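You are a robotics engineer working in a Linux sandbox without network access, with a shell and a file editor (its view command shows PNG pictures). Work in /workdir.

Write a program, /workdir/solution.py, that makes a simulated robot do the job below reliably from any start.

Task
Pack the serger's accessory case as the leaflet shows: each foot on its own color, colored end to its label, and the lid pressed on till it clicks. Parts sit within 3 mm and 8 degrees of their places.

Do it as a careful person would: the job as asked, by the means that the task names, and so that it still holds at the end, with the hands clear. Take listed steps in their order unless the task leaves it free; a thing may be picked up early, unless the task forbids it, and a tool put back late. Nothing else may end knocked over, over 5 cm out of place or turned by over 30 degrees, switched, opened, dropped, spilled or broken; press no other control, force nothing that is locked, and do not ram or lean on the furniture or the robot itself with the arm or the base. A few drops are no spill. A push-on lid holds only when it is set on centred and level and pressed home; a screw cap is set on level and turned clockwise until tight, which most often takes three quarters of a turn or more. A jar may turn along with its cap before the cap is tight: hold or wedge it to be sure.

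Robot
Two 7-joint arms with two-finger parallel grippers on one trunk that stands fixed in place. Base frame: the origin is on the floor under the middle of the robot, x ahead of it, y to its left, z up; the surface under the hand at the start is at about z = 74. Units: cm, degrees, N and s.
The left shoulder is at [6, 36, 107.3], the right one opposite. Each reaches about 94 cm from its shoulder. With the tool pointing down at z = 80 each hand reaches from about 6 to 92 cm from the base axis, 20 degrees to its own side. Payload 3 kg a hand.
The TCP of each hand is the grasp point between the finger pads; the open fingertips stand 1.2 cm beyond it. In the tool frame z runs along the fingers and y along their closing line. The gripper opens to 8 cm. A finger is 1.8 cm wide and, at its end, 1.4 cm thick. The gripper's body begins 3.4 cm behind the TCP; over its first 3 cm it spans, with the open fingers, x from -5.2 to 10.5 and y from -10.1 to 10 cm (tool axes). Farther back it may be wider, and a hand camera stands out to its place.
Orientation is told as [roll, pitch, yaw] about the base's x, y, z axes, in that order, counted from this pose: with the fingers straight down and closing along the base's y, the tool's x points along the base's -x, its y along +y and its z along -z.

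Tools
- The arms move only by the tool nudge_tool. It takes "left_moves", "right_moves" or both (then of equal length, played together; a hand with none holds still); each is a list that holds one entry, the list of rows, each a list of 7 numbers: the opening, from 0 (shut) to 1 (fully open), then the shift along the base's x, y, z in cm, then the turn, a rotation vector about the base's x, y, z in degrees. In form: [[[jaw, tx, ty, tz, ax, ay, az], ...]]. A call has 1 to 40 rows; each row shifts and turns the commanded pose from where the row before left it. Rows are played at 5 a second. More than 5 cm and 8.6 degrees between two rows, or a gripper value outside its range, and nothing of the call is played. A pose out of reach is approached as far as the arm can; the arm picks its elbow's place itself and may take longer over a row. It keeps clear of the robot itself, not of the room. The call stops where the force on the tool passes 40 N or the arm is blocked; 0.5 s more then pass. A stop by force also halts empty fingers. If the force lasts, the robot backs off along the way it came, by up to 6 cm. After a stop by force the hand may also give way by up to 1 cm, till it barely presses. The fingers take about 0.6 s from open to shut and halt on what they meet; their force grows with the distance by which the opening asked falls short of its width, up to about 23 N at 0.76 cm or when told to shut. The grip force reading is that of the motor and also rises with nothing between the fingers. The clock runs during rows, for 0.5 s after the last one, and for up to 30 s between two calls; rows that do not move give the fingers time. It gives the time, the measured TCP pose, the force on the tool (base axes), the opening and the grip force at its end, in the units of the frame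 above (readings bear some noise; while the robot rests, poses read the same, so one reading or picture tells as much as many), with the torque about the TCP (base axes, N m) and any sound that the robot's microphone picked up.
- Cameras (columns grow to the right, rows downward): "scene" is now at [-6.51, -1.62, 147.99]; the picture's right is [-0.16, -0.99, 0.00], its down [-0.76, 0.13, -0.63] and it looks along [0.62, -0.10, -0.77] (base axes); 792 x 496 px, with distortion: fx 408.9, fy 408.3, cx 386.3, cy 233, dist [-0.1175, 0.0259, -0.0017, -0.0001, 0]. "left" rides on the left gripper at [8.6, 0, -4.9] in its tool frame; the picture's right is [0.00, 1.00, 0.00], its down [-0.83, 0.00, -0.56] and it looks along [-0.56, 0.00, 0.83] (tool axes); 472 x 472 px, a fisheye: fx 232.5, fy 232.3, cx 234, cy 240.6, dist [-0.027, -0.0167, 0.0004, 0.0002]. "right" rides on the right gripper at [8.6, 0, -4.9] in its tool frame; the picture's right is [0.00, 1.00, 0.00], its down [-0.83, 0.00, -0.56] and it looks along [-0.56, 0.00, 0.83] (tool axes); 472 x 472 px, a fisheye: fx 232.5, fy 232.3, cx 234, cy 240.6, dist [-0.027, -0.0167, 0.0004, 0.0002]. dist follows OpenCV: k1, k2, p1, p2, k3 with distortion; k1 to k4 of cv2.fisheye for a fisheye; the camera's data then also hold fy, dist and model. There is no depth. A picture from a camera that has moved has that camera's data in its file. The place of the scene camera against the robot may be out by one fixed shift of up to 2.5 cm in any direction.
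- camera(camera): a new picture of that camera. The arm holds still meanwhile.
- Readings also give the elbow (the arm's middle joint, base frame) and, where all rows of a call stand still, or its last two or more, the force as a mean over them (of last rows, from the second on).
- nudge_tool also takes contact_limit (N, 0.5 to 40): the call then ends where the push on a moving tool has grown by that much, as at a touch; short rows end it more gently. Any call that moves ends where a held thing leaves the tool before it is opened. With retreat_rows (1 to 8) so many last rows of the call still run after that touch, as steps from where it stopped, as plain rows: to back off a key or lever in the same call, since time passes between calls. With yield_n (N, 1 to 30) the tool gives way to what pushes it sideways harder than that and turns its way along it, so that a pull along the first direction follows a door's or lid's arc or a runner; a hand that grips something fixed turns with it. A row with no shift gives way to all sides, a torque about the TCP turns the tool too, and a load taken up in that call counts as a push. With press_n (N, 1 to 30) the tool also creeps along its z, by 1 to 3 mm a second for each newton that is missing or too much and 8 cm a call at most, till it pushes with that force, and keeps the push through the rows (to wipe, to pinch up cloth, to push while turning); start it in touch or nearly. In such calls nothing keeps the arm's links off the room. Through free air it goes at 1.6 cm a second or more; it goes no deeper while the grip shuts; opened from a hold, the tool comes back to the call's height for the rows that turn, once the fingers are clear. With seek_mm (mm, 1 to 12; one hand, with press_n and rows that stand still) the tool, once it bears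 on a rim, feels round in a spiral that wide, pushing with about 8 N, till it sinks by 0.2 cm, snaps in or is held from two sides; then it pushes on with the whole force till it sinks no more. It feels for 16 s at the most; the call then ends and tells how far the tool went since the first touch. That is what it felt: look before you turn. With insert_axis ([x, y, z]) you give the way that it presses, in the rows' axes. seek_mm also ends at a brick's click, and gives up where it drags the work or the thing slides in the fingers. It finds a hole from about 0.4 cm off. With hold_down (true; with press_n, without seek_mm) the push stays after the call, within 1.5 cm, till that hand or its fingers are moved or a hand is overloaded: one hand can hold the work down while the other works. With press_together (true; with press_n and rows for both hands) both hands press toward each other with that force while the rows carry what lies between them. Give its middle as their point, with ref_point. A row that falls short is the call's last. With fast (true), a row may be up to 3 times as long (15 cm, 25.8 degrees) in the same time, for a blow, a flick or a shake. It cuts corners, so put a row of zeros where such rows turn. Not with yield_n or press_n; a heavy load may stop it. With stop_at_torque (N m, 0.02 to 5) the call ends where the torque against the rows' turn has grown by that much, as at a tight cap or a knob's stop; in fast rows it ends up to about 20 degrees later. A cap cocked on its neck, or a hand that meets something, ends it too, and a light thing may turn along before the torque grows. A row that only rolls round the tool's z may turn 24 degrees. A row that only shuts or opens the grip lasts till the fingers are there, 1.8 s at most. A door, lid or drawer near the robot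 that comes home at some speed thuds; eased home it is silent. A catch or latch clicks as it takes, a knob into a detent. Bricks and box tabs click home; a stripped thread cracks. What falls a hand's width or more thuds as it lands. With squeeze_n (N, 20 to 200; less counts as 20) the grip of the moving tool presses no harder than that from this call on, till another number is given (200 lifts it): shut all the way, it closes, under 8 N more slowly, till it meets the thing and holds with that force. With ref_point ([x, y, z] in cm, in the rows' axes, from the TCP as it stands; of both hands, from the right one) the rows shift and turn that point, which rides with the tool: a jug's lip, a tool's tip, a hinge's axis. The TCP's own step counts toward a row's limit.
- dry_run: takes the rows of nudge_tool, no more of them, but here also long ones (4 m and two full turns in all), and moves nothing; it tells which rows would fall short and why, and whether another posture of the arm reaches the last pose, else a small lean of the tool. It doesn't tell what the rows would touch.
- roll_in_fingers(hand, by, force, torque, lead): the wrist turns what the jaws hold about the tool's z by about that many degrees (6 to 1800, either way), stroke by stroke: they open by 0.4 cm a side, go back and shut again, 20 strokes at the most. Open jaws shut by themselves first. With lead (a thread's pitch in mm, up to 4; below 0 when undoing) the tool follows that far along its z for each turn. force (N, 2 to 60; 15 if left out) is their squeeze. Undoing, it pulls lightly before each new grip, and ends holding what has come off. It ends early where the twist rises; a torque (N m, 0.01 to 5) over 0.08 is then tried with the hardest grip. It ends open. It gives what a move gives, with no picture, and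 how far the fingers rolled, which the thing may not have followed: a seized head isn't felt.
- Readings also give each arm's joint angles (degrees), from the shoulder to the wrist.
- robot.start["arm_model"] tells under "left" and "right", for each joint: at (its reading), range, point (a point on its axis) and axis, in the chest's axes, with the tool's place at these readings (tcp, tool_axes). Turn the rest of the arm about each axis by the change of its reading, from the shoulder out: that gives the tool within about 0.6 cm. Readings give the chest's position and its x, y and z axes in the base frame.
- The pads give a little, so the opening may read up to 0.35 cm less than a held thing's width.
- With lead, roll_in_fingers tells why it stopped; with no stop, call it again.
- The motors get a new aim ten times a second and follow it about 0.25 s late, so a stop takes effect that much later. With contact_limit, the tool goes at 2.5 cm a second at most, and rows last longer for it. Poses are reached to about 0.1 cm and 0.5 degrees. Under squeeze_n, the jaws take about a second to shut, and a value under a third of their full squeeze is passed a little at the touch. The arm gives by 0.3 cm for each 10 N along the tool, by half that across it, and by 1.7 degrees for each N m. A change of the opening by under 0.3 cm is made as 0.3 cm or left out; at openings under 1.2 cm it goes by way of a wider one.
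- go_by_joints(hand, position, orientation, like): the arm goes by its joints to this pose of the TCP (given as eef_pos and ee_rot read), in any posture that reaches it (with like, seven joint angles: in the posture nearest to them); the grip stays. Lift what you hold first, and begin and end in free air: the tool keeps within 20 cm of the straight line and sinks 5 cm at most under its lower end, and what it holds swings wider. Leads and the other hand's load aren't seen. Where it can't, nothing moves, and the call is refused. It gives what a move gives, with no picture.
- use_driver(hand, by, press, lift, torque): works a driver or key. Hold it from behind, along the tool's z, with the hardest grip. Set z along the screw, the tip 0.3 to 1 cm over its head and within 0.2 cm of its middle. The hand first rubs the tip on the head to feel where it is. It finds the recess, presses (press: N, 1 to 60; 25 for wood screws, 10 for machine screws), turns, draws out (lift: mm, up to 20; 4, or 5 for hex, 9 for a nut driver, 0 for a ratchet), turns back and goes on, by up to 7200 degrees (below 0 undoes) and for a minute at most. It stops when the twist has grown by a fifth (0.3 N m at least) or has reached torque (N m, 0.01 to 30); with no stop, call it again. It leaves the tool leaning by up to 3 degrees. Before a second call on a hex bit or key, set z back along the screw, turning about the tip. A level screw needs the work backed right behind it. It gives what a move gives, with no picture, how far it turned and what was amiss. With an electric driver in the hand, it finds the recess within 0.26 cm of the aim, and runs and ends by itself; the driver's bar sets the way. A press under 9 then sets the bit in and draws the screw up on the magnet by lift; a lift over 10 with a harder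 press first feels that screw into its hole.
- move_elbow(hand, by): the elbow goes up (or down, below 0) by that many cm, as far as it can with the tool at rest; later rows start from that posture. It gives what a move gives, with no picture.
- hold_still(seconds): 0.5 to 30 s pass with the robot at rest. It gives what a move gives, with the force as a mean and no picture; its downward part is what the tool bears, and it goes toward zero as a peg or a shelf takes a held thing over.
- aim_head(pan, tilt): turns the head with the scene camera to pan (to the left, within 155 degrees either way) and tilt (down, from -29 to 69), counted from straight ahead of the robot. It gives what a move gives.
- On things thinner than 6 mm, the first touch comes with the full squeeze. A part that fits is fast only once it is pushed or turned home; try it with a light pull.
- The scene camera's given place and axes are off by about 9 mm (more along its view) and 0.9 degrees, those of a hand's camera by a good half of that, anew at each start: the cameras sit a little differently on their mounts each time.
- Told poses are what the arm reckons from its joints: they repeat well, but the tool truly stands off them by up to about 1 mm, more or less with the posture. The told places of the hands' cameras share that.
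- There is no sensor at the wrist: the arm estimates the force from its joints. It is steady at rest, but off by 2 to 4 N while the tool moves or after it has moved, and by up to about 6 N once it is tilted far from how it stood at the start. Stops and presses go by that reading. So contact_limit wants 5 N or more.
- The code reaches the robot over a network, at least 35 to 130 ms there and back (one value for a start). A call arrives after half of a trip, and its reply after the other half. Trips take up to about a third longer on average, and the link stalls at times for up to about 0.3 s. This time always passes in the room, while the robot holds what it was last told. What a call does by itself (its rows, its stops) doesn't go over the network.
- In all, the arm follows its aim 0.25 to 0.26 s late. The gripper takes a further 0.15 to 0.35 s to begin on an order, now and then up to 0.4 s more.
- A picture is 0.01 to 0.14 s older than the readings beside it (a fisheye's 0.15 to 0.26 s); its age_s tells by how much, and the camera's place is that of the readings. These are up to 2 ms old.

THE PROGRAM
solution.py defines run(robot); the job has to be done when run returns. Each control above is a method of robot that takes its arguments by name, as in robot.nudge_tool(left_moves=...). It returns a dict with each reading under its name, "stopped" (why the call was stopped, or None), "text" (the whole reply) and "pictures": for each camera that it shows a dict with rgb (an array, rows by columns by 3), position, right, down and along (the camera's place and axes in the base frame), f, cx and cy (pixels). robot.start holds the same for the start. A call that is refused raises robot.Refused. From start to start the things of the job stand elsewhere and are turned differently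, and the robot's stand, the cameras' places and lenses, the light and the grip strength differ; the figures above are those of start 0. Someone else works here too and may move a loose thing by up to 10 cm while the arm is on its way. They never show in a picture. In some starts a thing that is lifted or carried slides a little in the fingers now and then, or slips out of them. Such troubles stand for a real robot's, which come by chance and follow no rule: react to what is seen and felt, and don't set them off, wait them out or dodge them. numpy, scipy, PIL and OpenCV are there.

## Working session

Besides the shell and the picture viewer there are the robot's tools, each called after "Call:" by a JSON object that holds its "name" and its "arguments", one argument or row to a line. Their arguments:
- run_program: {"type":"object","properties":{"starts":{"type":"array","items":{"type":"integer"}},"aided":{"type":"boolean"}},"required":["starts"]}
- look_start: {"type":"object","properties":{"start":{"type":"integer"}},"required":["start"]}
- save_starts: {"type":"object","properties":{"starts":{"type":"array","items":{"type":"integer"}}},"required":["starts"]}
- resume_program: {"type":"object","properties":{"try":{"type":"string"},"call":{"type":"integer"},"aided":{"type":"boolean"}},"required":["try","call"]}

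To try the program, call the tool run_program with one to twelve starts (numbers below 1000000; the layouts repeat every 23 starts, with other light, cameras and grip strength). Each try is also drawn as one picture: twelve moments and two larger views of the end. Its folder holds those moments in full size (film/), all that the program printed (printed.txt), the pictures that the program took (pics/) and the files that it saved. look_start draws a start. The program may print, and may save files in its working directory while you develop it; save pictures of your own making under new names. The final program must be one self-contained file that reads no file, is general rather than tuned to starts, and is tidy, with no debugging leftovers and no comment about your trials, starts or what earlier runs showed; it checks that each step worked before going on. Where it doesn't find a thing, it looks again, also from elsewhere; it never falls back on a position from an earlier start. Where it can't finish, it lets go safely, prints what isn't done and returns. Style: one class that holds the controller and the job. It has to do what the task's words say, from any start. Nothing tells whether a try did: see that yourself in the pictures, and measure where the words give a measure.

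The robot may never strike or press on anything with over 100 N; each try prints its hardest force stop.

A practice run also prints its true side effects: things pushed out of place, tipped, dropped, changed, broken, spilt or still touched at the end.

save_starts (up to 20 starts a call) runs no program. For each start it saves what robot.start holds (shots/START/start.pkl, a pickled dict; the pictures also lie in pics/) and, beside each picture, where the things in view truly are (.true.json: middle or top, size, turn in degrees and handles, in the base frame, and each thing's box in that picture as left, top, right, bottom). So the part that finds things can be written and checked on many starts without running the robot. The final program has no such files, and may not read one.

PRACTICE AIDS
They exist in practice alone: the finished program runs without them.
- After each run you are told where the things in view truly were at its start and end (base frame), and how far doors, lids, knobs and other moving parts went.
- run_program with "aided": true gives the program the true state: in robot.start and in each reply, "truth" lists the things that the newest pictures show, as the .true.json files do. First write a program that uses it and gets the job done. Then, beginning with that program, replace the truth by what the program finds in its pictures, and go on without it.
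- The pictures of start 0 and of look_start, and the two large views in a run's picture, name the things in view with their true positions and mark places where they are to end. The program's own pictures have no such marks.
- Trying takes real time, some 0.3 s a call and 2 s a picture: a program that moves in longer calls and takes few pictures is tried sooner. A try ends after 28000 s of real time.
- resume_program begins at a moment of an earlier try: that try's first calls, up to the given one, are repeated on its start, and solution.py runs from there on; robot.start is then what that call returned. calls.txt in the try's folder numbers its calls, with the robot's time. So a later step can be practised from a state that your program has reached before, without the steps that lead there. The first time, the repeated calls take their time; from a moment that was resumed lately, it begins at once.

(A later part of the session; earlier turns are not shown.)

Call:
{"name": "run_program", "arguments": {
  "starts": [49,50,53,55,58,59,61,68],
  "aided": true
}}

```text
start 49: the program ran to its end; ended at 1735 s after 790 calls; force stops 0; side effects: none; picture: runs/023_start49/film.png
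truly, at the start (base frame, cm): accessory case middle [61.0, -4.0, 75.9], turned -90.0 degrees; blind hem foot middle [71.3, 17.7, 75.6], turned -27.0 degrees; elastic foot middle [86.2, 33.7, 74.7], turned -22.0 degrees; piping foot middle [44.3, 27.2, 74.7], turned -44.0 degrees; beading foot middle [66.4, 21.0, 75.7], turned -23.0 degrees; ruffle foot middle [63.6, 32.0, 75.7], turned 96.0 degrees; cording foot middle [86.8, 22.6, 74.8], turned -64.0 degrees; oil bottle middle [45.4, 3.8, 74.8], turned 14.0 degrees; needle case middle [75.7, 6.0, 75.6], turned -95.0 degrees; thimble middle [47.0, 33.1, 75.1], turned -78.0 degrees; looper brush middle [75.6, -13.4, 75.6], turned 83.0 degrees; needle inserter middle [66.4, 41.8, 74.7], turned -124.0 degrees; accessory case lid middle [69.7, -36.7, 77.7], turned 7.0 degrees; accessory board middle [66.2, -4.0, 74.4], turned -90.0 degrees; accessory case leaflet middle [94.3, -8.6, 87.3], turned -91.0 degrees
truly, at the end (base frame, cm): accessory case middle [61.0, -4.0, 75.9], turned -90.0 degrees; blind hem foot middle [58.1, 5.6, 77.1], turned -90.0 degrees; elastic foot middle [58.0, 1.7, 77.1], turned -90.0 degrees; piping foot middle [58.0, -2.1, 77.1], turned -90.0 degrees; beading foot middle [58.1, -5.9, 77.2], turned -90.0 degrees; ruffle foot middle [58.1, -9.7, 77.2], turned -90.0 degrees; cording foot middle [58.1, -13.5, 77.2], turned -89.0 degrees; oil bottle middle [62.8, 3.2, 77.2], turned -90.0 degrees; needle case middle [62.9, -5.8, 77.1], turned -90.0 degrees; thimble middle [62.9, -12.5, 77.5], turned 89.0 degrees; looper brush middle [66.3, 1.8, 77.1], turned -90.0 degrees; needle inserter middle [66.3, -10.0, 77.1], turned -90.0 degrees; accessory case lid middle [63.2, -7.8, 79.7], turned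 86.0 degrees; teal t-shirt middle [64.7, -57.1, 76.8], its own corners (two of the hem, then the upper outer ends) [[58.4, -55.3, 74.2], [61.3, -64.0, 74.2], [64.3, -66.7, 74.1], [60.3, -48.8, 74.1]], the middle of its top edge [74.7, -59.2, 74.2], 20% lying open
Not done: lid (last trouble: the case is not to be seen).
END time 1735 calls 790 pictures 268 cpu 704 mem 317 troubles 39 cording foot: it slipped from the fingers; needle inserter: it slipped from the fingers; lid: it slipped from the fingers; lid: the case is not to be seen

start 50: the program ran to its end; ended at 6573 s after 3285 calls; force stops 0; side effects: none; picture: runs/023_start50/film.png
truly, at the start (base frame, cm): accessory case middle [70.9, -9.7, 75.9], turned -91.0 degrees; blind hem foot middle [85.1, 23.7, 75.6], turned -48.0 degrees; elastic foot middle [83.1, 32.5, 74.7], turned 156.0 degrees; piping foot middle [60.3, 28.4, 75.2], turned -159.0 degrees; beading foot middle [92.7, 24.2, 75.3], turned -112.0 degrees; ruffle foot middle [82.4, 14.5, 75.7], turned -152.0 degrees; cording foot middle [74.0, 16.1, 75.7], turned -32.0 degrees; oil bottle middle [58.8, 19.8, 75.2], turned -96.0 degrees; needle case middle [85.7, 0.1, 75.6], turned -96.0 degrees; thimble middle [61.7, 36.2, 75.1], turned 86.0 degrees; looper brush middle [83.9, -19.1, 75.6], turned 83.0 degrees; needle inserter middle [89.5, 12.5, 75.6], turned -131.0 degrees; accessory case lid middle [75.9, -38.8, 77.7], turned 25.0 degrees; accessory board middle [76.1, -9.8, 74.4], turned -91.0 degrees
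truly, at the end (base frame, cm): accessory case middle [70.8, -9.8, 75.9], turned -90.0 degrees; blind hem foot middle [67.8, -0.3, 77.1], turned -91.0 degrees; elastic foot middle [67.7, -4.1, 77.1], turned -90.0 degrees; piping foot middle [68.5, -9.8, 77.6], turned 105.0 degrees; beading foot middle [55.1, -4.0, 74.8], turned -90.0 degrees; ruffle foot middle [67.7, -15.4, 77.2], turned -90.0 degrees; cording foot middle [67.7, -19.2, 77.2], turned -90.0 degrees; oil bottle middle [72.6, -2.6, 77.2], turned -90.0 degrees; needle case middle [72.5, -11.6, 77.1], turned -90.0 degrees; thimble middle [72.5, -18.3, 77.5], turned 32.0 degrees; looper brush middle [76.1, -4.0, 77.1], turned -90.0 degrees; needle inserter middle [89.5, 12.5, 75.6], turned -131.0 degrees; accessory case lid middle [75.9, -38.8, 77.7], turned 25.0 degrees; teal t-shirt middle [74.7, -62.1, 76.8], its own corners (two of the hem, then the upper outer ends) [[68.4, -60.3, 74.2], [71.3, -69.0, 74.2], [74.3, -71.7, 74.1], [70.3, -53.9, 74.1]], the middle of its top edge [84.7, -64.2, 74.2], 20% lying open
Not done: piping foot, beading foot, needle inserter, lid (last trouble: it does not sit in the fingers as it should).
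END time 6573 calls 3285 pictures 1138 cpu 2013 mem 364 troubles 31 piping foot: it slipped from the fingers; elastic foot: it slipped from the fingers; blind hem foot: it slipped from the fingers; ruffle foot: it slipped from the fingers; beading foot: it slipped from the fingers; needle inserter: it does not sit in the fingers as it should; needle inserter: there

start 53: the program ran to its end; ended at 1205 s after 695 calls; force stops 0; side effects: none; picture: runs/023_start53/film.png
truly, at the start (base frame, cm): accessory case middle [66.0, -4.0, 75.9], turned -90.0 degrees; blind hem foot middle [81.5, 33.0, 75.6], turned 111.0 degrees; elastic foot middle [55.8, 24.8, 75.5], turned -54.0 degrees; piping foot middle [50.5, -1.6, 74.7], turned 31.0 degrees; beading foot middle [68.8, 34.1, 75.7], turned -2.0 degrees; ruffle foot middle [61.1, 35.3, 75.3], turned 112.0 degrees; cording foot middle [69.7, 26.1, 75.7], turned -41.0 degrees; oil bottle middle [72.9, 18.4, 75.7], turned -105.0 degrees; needle case middle [78.5, 6.1, 75.6], turned 134.0 degrees; thimble middle [44.2, 4.2, 75.1], turned 145.0 degrees; looper brush middle [81.3, -10.1, 75.6], turned -139.0 degrees; needle inserter middle [63.2, 17.3, 75.6], turned -73.0 degrees; accessory case lid middle [71.2, -28.2, 77.7], turned 14.0 degrees; accessory board middle [71.2, -4.0, 74.4], turned -90.0 degrees
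truly, at the end (base frame, cm): accessory case middle [66.0, -3.9, 75.9], turned -90.0 degrees; blind hem foot middle [62.9, 5.7, 77.1], turned -90.0 degrees; elastic foot middle [62.9, 1.8, 77.1], turned -90.0 degrees; piping foot middle [63.0, -2.0, 77.1], turned -89.0 degrees; beading foot middle [62.9, -5.8, 77.2], turned -90.0 degrees; ruffle foot middle [62.9, -9.6, 77.2], turned -90.0 degrees; cording foot middle [63.0, -13.4, 77.2], turned -90.0 degrees; oil bottle middle [67.8, 3.2, 77.2], turned -90.0 degrees; needle case middle [67.8, -5.6, 77.1], turned 90.0 degrees; thimble middle [67.8, -12.4, 77.5], turned -171.0 degrees; looper brush middle [71.2, 1.9, 77.1], turned -90.0 degrees; needle inserter middle [71.3, -9.9, 77.1], turned -90.0 degrees; accessory case lid middle [66.0, -3.9, 78.9], turned 90.0 degrees; teal t-shirt middle [69.7, -57.1, 76.8], its own corners (two of the hem, then the upper outer ends) [[63.4, -55.3, 74.2], [66.3, -64.0, 74.2], [69.3, -66.7, 74.1], [65.3, -48.9, 74.1]], the middle of its top edge [79.7, -59.2, 74.2], 20% lying open
The case is packed and shut.
END time 1205 calls 695 pictures 178 cpu 253 mem 329 troubles 8 ruffle foot: it slipped from the fingers; beading foot: it slipped from the fingers; thimble: it slipped from the fingers; needle case: it slipped from the fingers; lid: it slipped from the fingers

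start 55: the program ran to its end; ended at 3060 s after 1681 calls; force stops 0; side effects: ac thimble does not stay where it was left; picture: runs/023_start55/film.png
truly, at the start (base frame, cm): accessory case middle [61.0, -4.0, 75.9], turned -90.0 degrees; blind hem foot middle [56.6, 17.6, 75.6], turned -152.0 degrees; elastic foot middle [53.0, 40.3, 74.7], turned -156.0 degrees; piping foot middle [62.1, 29.0, 75.6], turned 55.0 degrees; beading foot middle [77.1, 29.8, 75.7], turned 84.0 degrees; ruffle foot middle [37.8, 25.9, 74.8], turned 61.0 degrees; cording foot middle [90.7, 15.3, 74.8], turned -119.0 degrees; oil bottle middle [71.9, 15.5, 75.7], turned -12.0 degrees; needle case middle [71.6, -3.9, 75.6], turned 97.0 degrees; thimble middle [83.4, 16.0, 74.8], turned -88.0 degrees; looper brush middle [46.8, 6.3, 74.7], turned 51.0 degrees; needle inserter middle [79.3, -9.9, 75.6], turned -147.0 degrees; accessory case lid middle [66.2, -30.5, 77.7], turned 0.0 degrees; accessory board middle [66.2, -4.0, 74.4], turned -90.0 degrees
truly, at the end (base frame, cm): accessory case middle [61.0, -4.0, 75.9], turned -90.0 degrees; blind hem foot middle [58.0, 5.4, 77.1], turned -90.0 degrees; elastic foot middle [57.9, 1.7, 77.1], turned -89.0 degrees; piping foot middle [57.9, -2.1, 77.1], turned -90.0 degrees; beading foot middle [58.0, -5.9, 77.2], turned -90.0 degrees; ruffle foot middle [57.9, -9.7, 77.2], turned -90.0 degrees; cording foot middle [57.9, -13.5, 77.2], turned -89.0 degrees; oil bottle middle [62.8, 3.1, 77.2], turned -90.0 degrees; needle case middle [62.8, -5.9, 77.1], turned 90.0 degrees; looper brush middle [66.3, 1.8, 77.1], turned -90.0 degrees; needle inserter middle [66.3, -10.0, 77.1], turned -90.0 degrees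; accessory case lid middle [66.2, -30.5, 77.7], turned 0.0 degrees; teal t-shirt middle [64.7, -57.1, 76.8], its own corners (two of the hem, then the upper outer ends) [[58.4, -55.3, 74.2], [61.3, -64.0, 74.2], [64.3, -66.7, 74.1], [60.3, -48.9, 74.1]], the middle of its top edge [74.7, -59.2, 74.2], 20% lying open
Not done: beading foot, thimble, lid (last trouble: it slipped from the fingers).
END time 3060 calls 1681 pictures 631 cpu 759 mem 330 troubles 9 blind hem foot: it slipped from the fingers; cording foot: the way is blocked; cording foot: it slipped from the fingers; beading foot: it slipped from the fingers; thimble: it slipped from the fingers

start 58: the program ran to its end; ended at 4021 s after 2018 calls; force stops 0; side effects: none; picture: runs/023_start58/film.png
truly, at the start (base frame, cm): accessory case middle [70.3, 3.6, 75.9], turned 88.0 degrees; blind hem foot middle [61.7, 44.2, 74.7], turned -10.0 degrees; elastic foot middle [62.7, 21.4, 75.6], turned 124.0 degrees; piping foot middle [86.0, 38.0, 75.6], turned -13.0 degrees; beading foot middle [58.2, 30.7, 74.8], turned 98.0 degrees; ruffle foot middle [92.9, 35.9, 75.3], turned 46.0 degrees; cording foot middle [71.4, 44.6, 74.8], turned -62.0 degrees; oil bottle middle [73.5, 33.5, 75.7], turned 134.0 degrees; needle case middle [86.6, 10.0, 75.6], turned 27.0 degrees; thimble middle [57.5, 6.7, 75.1], turned -175.0 degrees; looper brush middle [93.1, 22.2, 74.7], turned 82.0 degrees; needle inserter middle [81.9, 31.7, 75.6], turned 87.0 degrees; accessory case lid middle [79.3, -27.9, 77.7], turned 81.0 degrees; accessory board middle [76.2, 1.0, 74.4], turned -90.0 degrees
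truly, at the end (base frame, cm): accessory case middle [70.3, 3.6, 75.9], turned 88.0 degrees; blind hem foot middle [73.1, -6.0, 77.1], turned 88.0 degrees; elastic foot middle [73.1, -2.2, 77.1], turned 87.0 degrees; piping foot middle [74.4, 0.2, 77.6], turned -109.0 degrees; beading foot middle [73.3, 5.3, 77.2], turned 88.0 degrees; ruffle foot middle [73.5, 9.2, 77.2], turned 88.0 degrees; cording foot middle [73.6, 12.9, 77.2], turned 88.0 degrees; oil bottle middle [68.3, -3.4, 77.2], turned 89.0 degrees; needle case middle [68.5, 5.5, 77.1], turned -92.0 degrees; thimble middle [68.7, 12.1, 77.5], turned 144.0 degrees; looper brush middle [64.8, -2.0, 77.1], turned 88.0 degrees; needle inserter middle [65.2, 9.8, 77.1], turned 88.0 degrees; accessory case lid middle [79.3, -27.9, 77.7], turned 81.0 degrees; teal t-shirt middle [74.7, -52.1, 76.8], its own corners (two of the hem, then the upper outer ends) [[68.4, -50.3, 74.2], [71.3, -59.0, 74.2], [74.3, -61.7, 74.1], [70.3, -43.8, 74.1]], the middle of its top edge [84.7, -54.2, 74.2], 20% lying open
Not done: piping foot, lid (last trouble: it does not sit in the fingers as it should).
END time 4021 calls 2018 pictures 738 cpu 1202 mem 336 troubles 12 piping foot: it slipped from the fingers; elastic foot: it does not go into its place; elastic foot: it slipped from the fingers; ruffle foot: it slipped from the fingers; needle case: it slipped from the fingers; needle case: it does not sit in the fingers as it should; oil bottle: it slipped from

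start 59: the program ran to its end; ended at 1820 s after 1018 calls; force stops 0; side effects: none; picture: runs/023_start59/film.png
truly, at the start (base frame, cm): accessory case middle [66.0, 1.0, 75.9], turned -90.0 degrees; blind hem foot middle [82.8, 18.8, 75.6], turned -138.0 degrees; elastic foot middle [63.9, 44.7, 74.7], turned -88.0 degrees; piping foot middle [77.5, 19.9, 75.6], turned -164.0 degrees; beading foot middle [54.3, 29.2, 74.9], turned 175.0 degrees; ruffle foot middle [80.3, 40.6, 75.3], turned -142.0 degrees; cording foot middle [68.9, 19.1, 75.7], turned 79.0 degrees; oil bottle middle [66.0, 31.2, 75.7], turned -130.0 degrees; needle case middle [80.7, 11.0, 75.6], turned -95.0 degrees; thimble middle [69.7, 37.2, 76.0], turned -101.0 degrees; looper brush middle [84.8, 8.6, 75.6], turned 100.0 degrees; needle inserter middle [81.0, 32.1, 75.6], turned 44.0 degrees; accessory case lid middle [65.3, -28.6, 77.7], turned -159.0 degrees; accessory board middle [71.2, 1.0, 74.4], turned -90.0 degrees
truly, at the end (base frame, cm): accessory case middle [66.0, 1.0, 75.9], turned -90.0 degrees; blind hem foot middle [62.9, 10.5, 77.1], turned -90.0 degrees; elastic foot middle [63.0, 6.7, 77.1], turned -90.0 degrees; piping foot middle [62.9, 2.9, 77.1], turned -90.0 degrees; beading foot middle [63.0, -0.8, 77.2], turned -90.0 degrees; ruffle foot middle [63.0, -4.7, 77.2], turned -90.0 degrees; cording foot middle [63.1, -8.5, 77.2], turned -90.0 degrees; oil bottle middle [67.8, 8.2, 77.2], turned -90.0 degrees; needle case middle [67.9, -0.7, 77.1], turned -90.0 degrees; thimble middle [67.9, -7.4, 77.5], turned -104.0 degrees; looper brush middle [71.3, 6.7, 77.1], turned -89.0 degrees; needle inserter middle [71.4, -5.0, 77.1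], turned -90.0 degrees; accessory case lid middle [65.3, -7.7, 79.7], turned -109.0 degrees; teal t-shirt middle [69.7, -52.1, 76.8], its own corners (two of the hem, then the upper outer ends) [[63.4, -50.3, 74.2], [66.3, -59.0, 74.2], [69.3, -61.7, 74.1], [65.3, -43.8, 74.1]], the middle of its top edge [79.7, -54.2, 74.2], 20% lying open
Not done: thimble, lid (last trouble: the lid is not to be seen).
END time 1820 calls 1018 pictures 368 cpu 495 mem 334 troubles 18 elastic foot: it slipped from the fingers; beading foot: it slipped from the fingers; needle case: the fingers met something; looper brush: it slipped from the fingers; lid: it slipped from the fingers; lid: the lid is not to be seen

start 61: the program ran to its end; ended at 1124 s after 666 calls; force stops 0; side effects: none; picture: runs/023_start61/film.png
truly, at the start (base frame, cm): accessory case middle [60.8, 5.5, 75.9], turned -92.0 degrees; blind hem foot middle [57.1, 33.1, 75.6], turned -165.0 degrees; elastic foot middle [51.2, 31.9, 75.4], turned -30.0 degrees; piping foot middle [86.9, 28.4, 74.7], turned 162.0 degrees; beading foot middle [78.6, 20.4, 75.7], turned -89.0 degrees; ruffle foot middle [89.3, 35.9, 74.8], turned 19.0 degrees; cording foot middle [50.2, 42.0, 75.3], turned -130.0 degrees; oil bottle middle [74.2, 41.3, 75.7], turned 74.0 degrees; needle case middle [75.8, 15.1, 75.6], turned -97.0 degrees; thimble middle [52.0, 22.5, 76.0], turned -137.0 degrees; looper brush middle [76.6, -6.8, 75.6], turned -66.0 degrees; needle inserter middle [65.1, 41.4, 75.6], turned 60.0 degrees; accessory case lid middle [65.3, -21.2, 77.7], turned -2.0 degrees; accessory board middle [66.0, 5.3, 74.4], turned -92.0 degrees
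truly, at the end (base frame, cm): accessory case middle [60.8, 5.5, 75.9], turned -92.0 degrees; blind hem foot middle [58.0, 15.0, 77.1], turned -91.0 degrees; elastic foot middle [57.9, 11.2, 77.1], turned -91.0 degrees; piping foot middle [57.9, 7.5, 77.1], turned -92.0 degrees; beading foot middle [57.8, 3.6, 77.2], turned -91.0 degrees; ruffle foot middle [57.7, -0.1, 77.2], turned -91.0 degrees; cording foot middle [57.6, -3.9, 77.2], turned -91.0 degrees; oil bottle middle [62.9, 12.5, 77.2], turned -91.0 degrees; needle case middle [62.6, 3.6, 77.1], turned -92.0 degrees; thimble middle [62.3, -3.0, 77.5], turned 51.0 degrees; looper brush middle [66.2, 11.0, 77.1], turned -91.0 degrees; needle inserter middle [65.9, -0.7, 77.1], turned -91.0 degrees; accessory case lid middle [60.8, 5.5, 78.9], turned 89.0 degrees; teal t-shirt middle [64.7, -47.1, 76.8], its own corners (two of the hem, then the upper outer ends) [[58.4, -45.3, 74.2], [61.3, -54.0, 74.2], [64.3, -56.7, 74.1], [60.3, -38.8, 74.1]], the middle of its top edge [74.7, -49.2, 74.2], 20% lying open
The case is packed and shut.
END time 1124 calls 666 pictures 155 cpu 199 mem 344 troubles 6 piping foot: it slipped from the fingers; ruffle foot: it slipped from the fingers; beading foot: it slipped from the fingers; needle case: it slipped from the fingers; oil bottle: it slipped from the fingers

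start 68: the program ran to its end; ended at 1022 s after 575 calls; force stops 0; side effects: none; picture: runs/023_start68/film.png
truly, at the start (base frame, cm): accessory case middle [61.0, 6.0, 75.9], turned -90.0 degrees; blind hem foot middle [87.9, 28.7, 74.7], turned 135.0 degrees; elastic foot middle [44.7, 10.4, 74.7], turned -156.0 degrees; piping foot middle [67.2, 39.9, 75.6], turned -78.0 degrees; beading foot middle [49.9, 38.7, 75.3], turned -74.0 degrees; ruffle foot middle [76.1, 38.5, 75.7], turned 173.0 degrees; cording foot middle [79.8, 29.7, 75.7], turned -20.0 degrees; oil bottle middle [45.1, 32.7, 74.8], turned -161.0 degrees; needle case middle [75.7, 16.0, 75.6], turned -95.0 degrees; thimble middle [79.7, 0.6, 76.0], turned -41.0 degrees; looper brush middle [78.2, -7.2, 75.6], turned 51.0 degrees; needle inserter middle [62.4, 45.8, 75.2], turned 34.0 degrees; accessory case lid middle [52.1, -21.8, 77.5], turned 88.0 degrees; teal t-shirt middle [64.7, -47.1, 76.8], its own corners (two of the hem, then the upper outer ends) [[58.4, -45.3, 74.2], [61.3, -54.0, 74.2], [64.3, -56.7, 74.1], [60.3, -38.8, 74.1]], the middle of its top edge [74.7, -49.2, 74.2], 20% lying open; accessory board middle [66.2, 6.0, 74.4], turned -90.0 degrees
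truly, at the end (base frame, cm): accessory case middle [61.0, 6.1, 75.9], turned -90.0 degrees; blind hem foot middle [58.1, 15.6, 77.1], turned -89.0 degrees; elastic foot middle [58.0, 11.7, 77.1], turned -90.0 degrees; piping foot middle [58.0, 7.9, 77.1], turned -90.0 degrees; beading foot middle [58.0, 4.2, 77.2], turned -89.0 degrees; ruffle foot middle [58.0, 0.4, 77.2], turned -89.0 degrees; cording foot middle [58.0, -3.4, 77.2], turned -90.0 degrees; oil bottle middle [62.8, 13.2, 77.2], turned -89.0 degrees; needle case middle [62.8, 4.2, 77.1], turned -90.0 degrees; thimble middle [62.8, -2.5, 77.5], turned -32.0 degrees; looper brush middle [66.4, 11.8, 77.1], turned -90.0 degrees; needle inserter middle [66.3, 0.0, 77.1], turned -90.0 degrees; accessory case lid middle [61.0, 6.1, 78.9], turned 90.0 degrees; teal t-shirt middle [64.7, -47.1, 76.8], its own corners (two of the hem, then the upper outer ends) [[58.4, -45.3, 74.2], [61.3, -54.0, 74.2], [64.3, -56.7, 74.1], [60.3, -38.8, 74.1]], the middle of its top edge [74.7, -49.2, 74.2], 20% lying open
The case is packed and shut.
END time 1022 calls 575 pictures 146 cpu 203 mem 322 troubles 3 blind hem foot: it slipped from the fingers; needle inserter: it slipped from the fingers
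```

```bash
cd /workdir && wc -l src/*.py dev/tail.py && ls runs | tail -20
```

```text
  167 src/a_geometry.py
   91 src/b_models.py
  387 src/c_vision.py
  335 src/d_planning.py
  541 src/e_packer.py
  127 dev/tail.py
 1648 total
020_start12
021_start46
021_start47
021_start48
021_start51
021_start52
021_start54
021_start56
021_start57
021_start65
021_start66
022_start46
023_start49
023_start50
023_start53
023_start55
023_start58
023_start59
023_start61
023_start68
```

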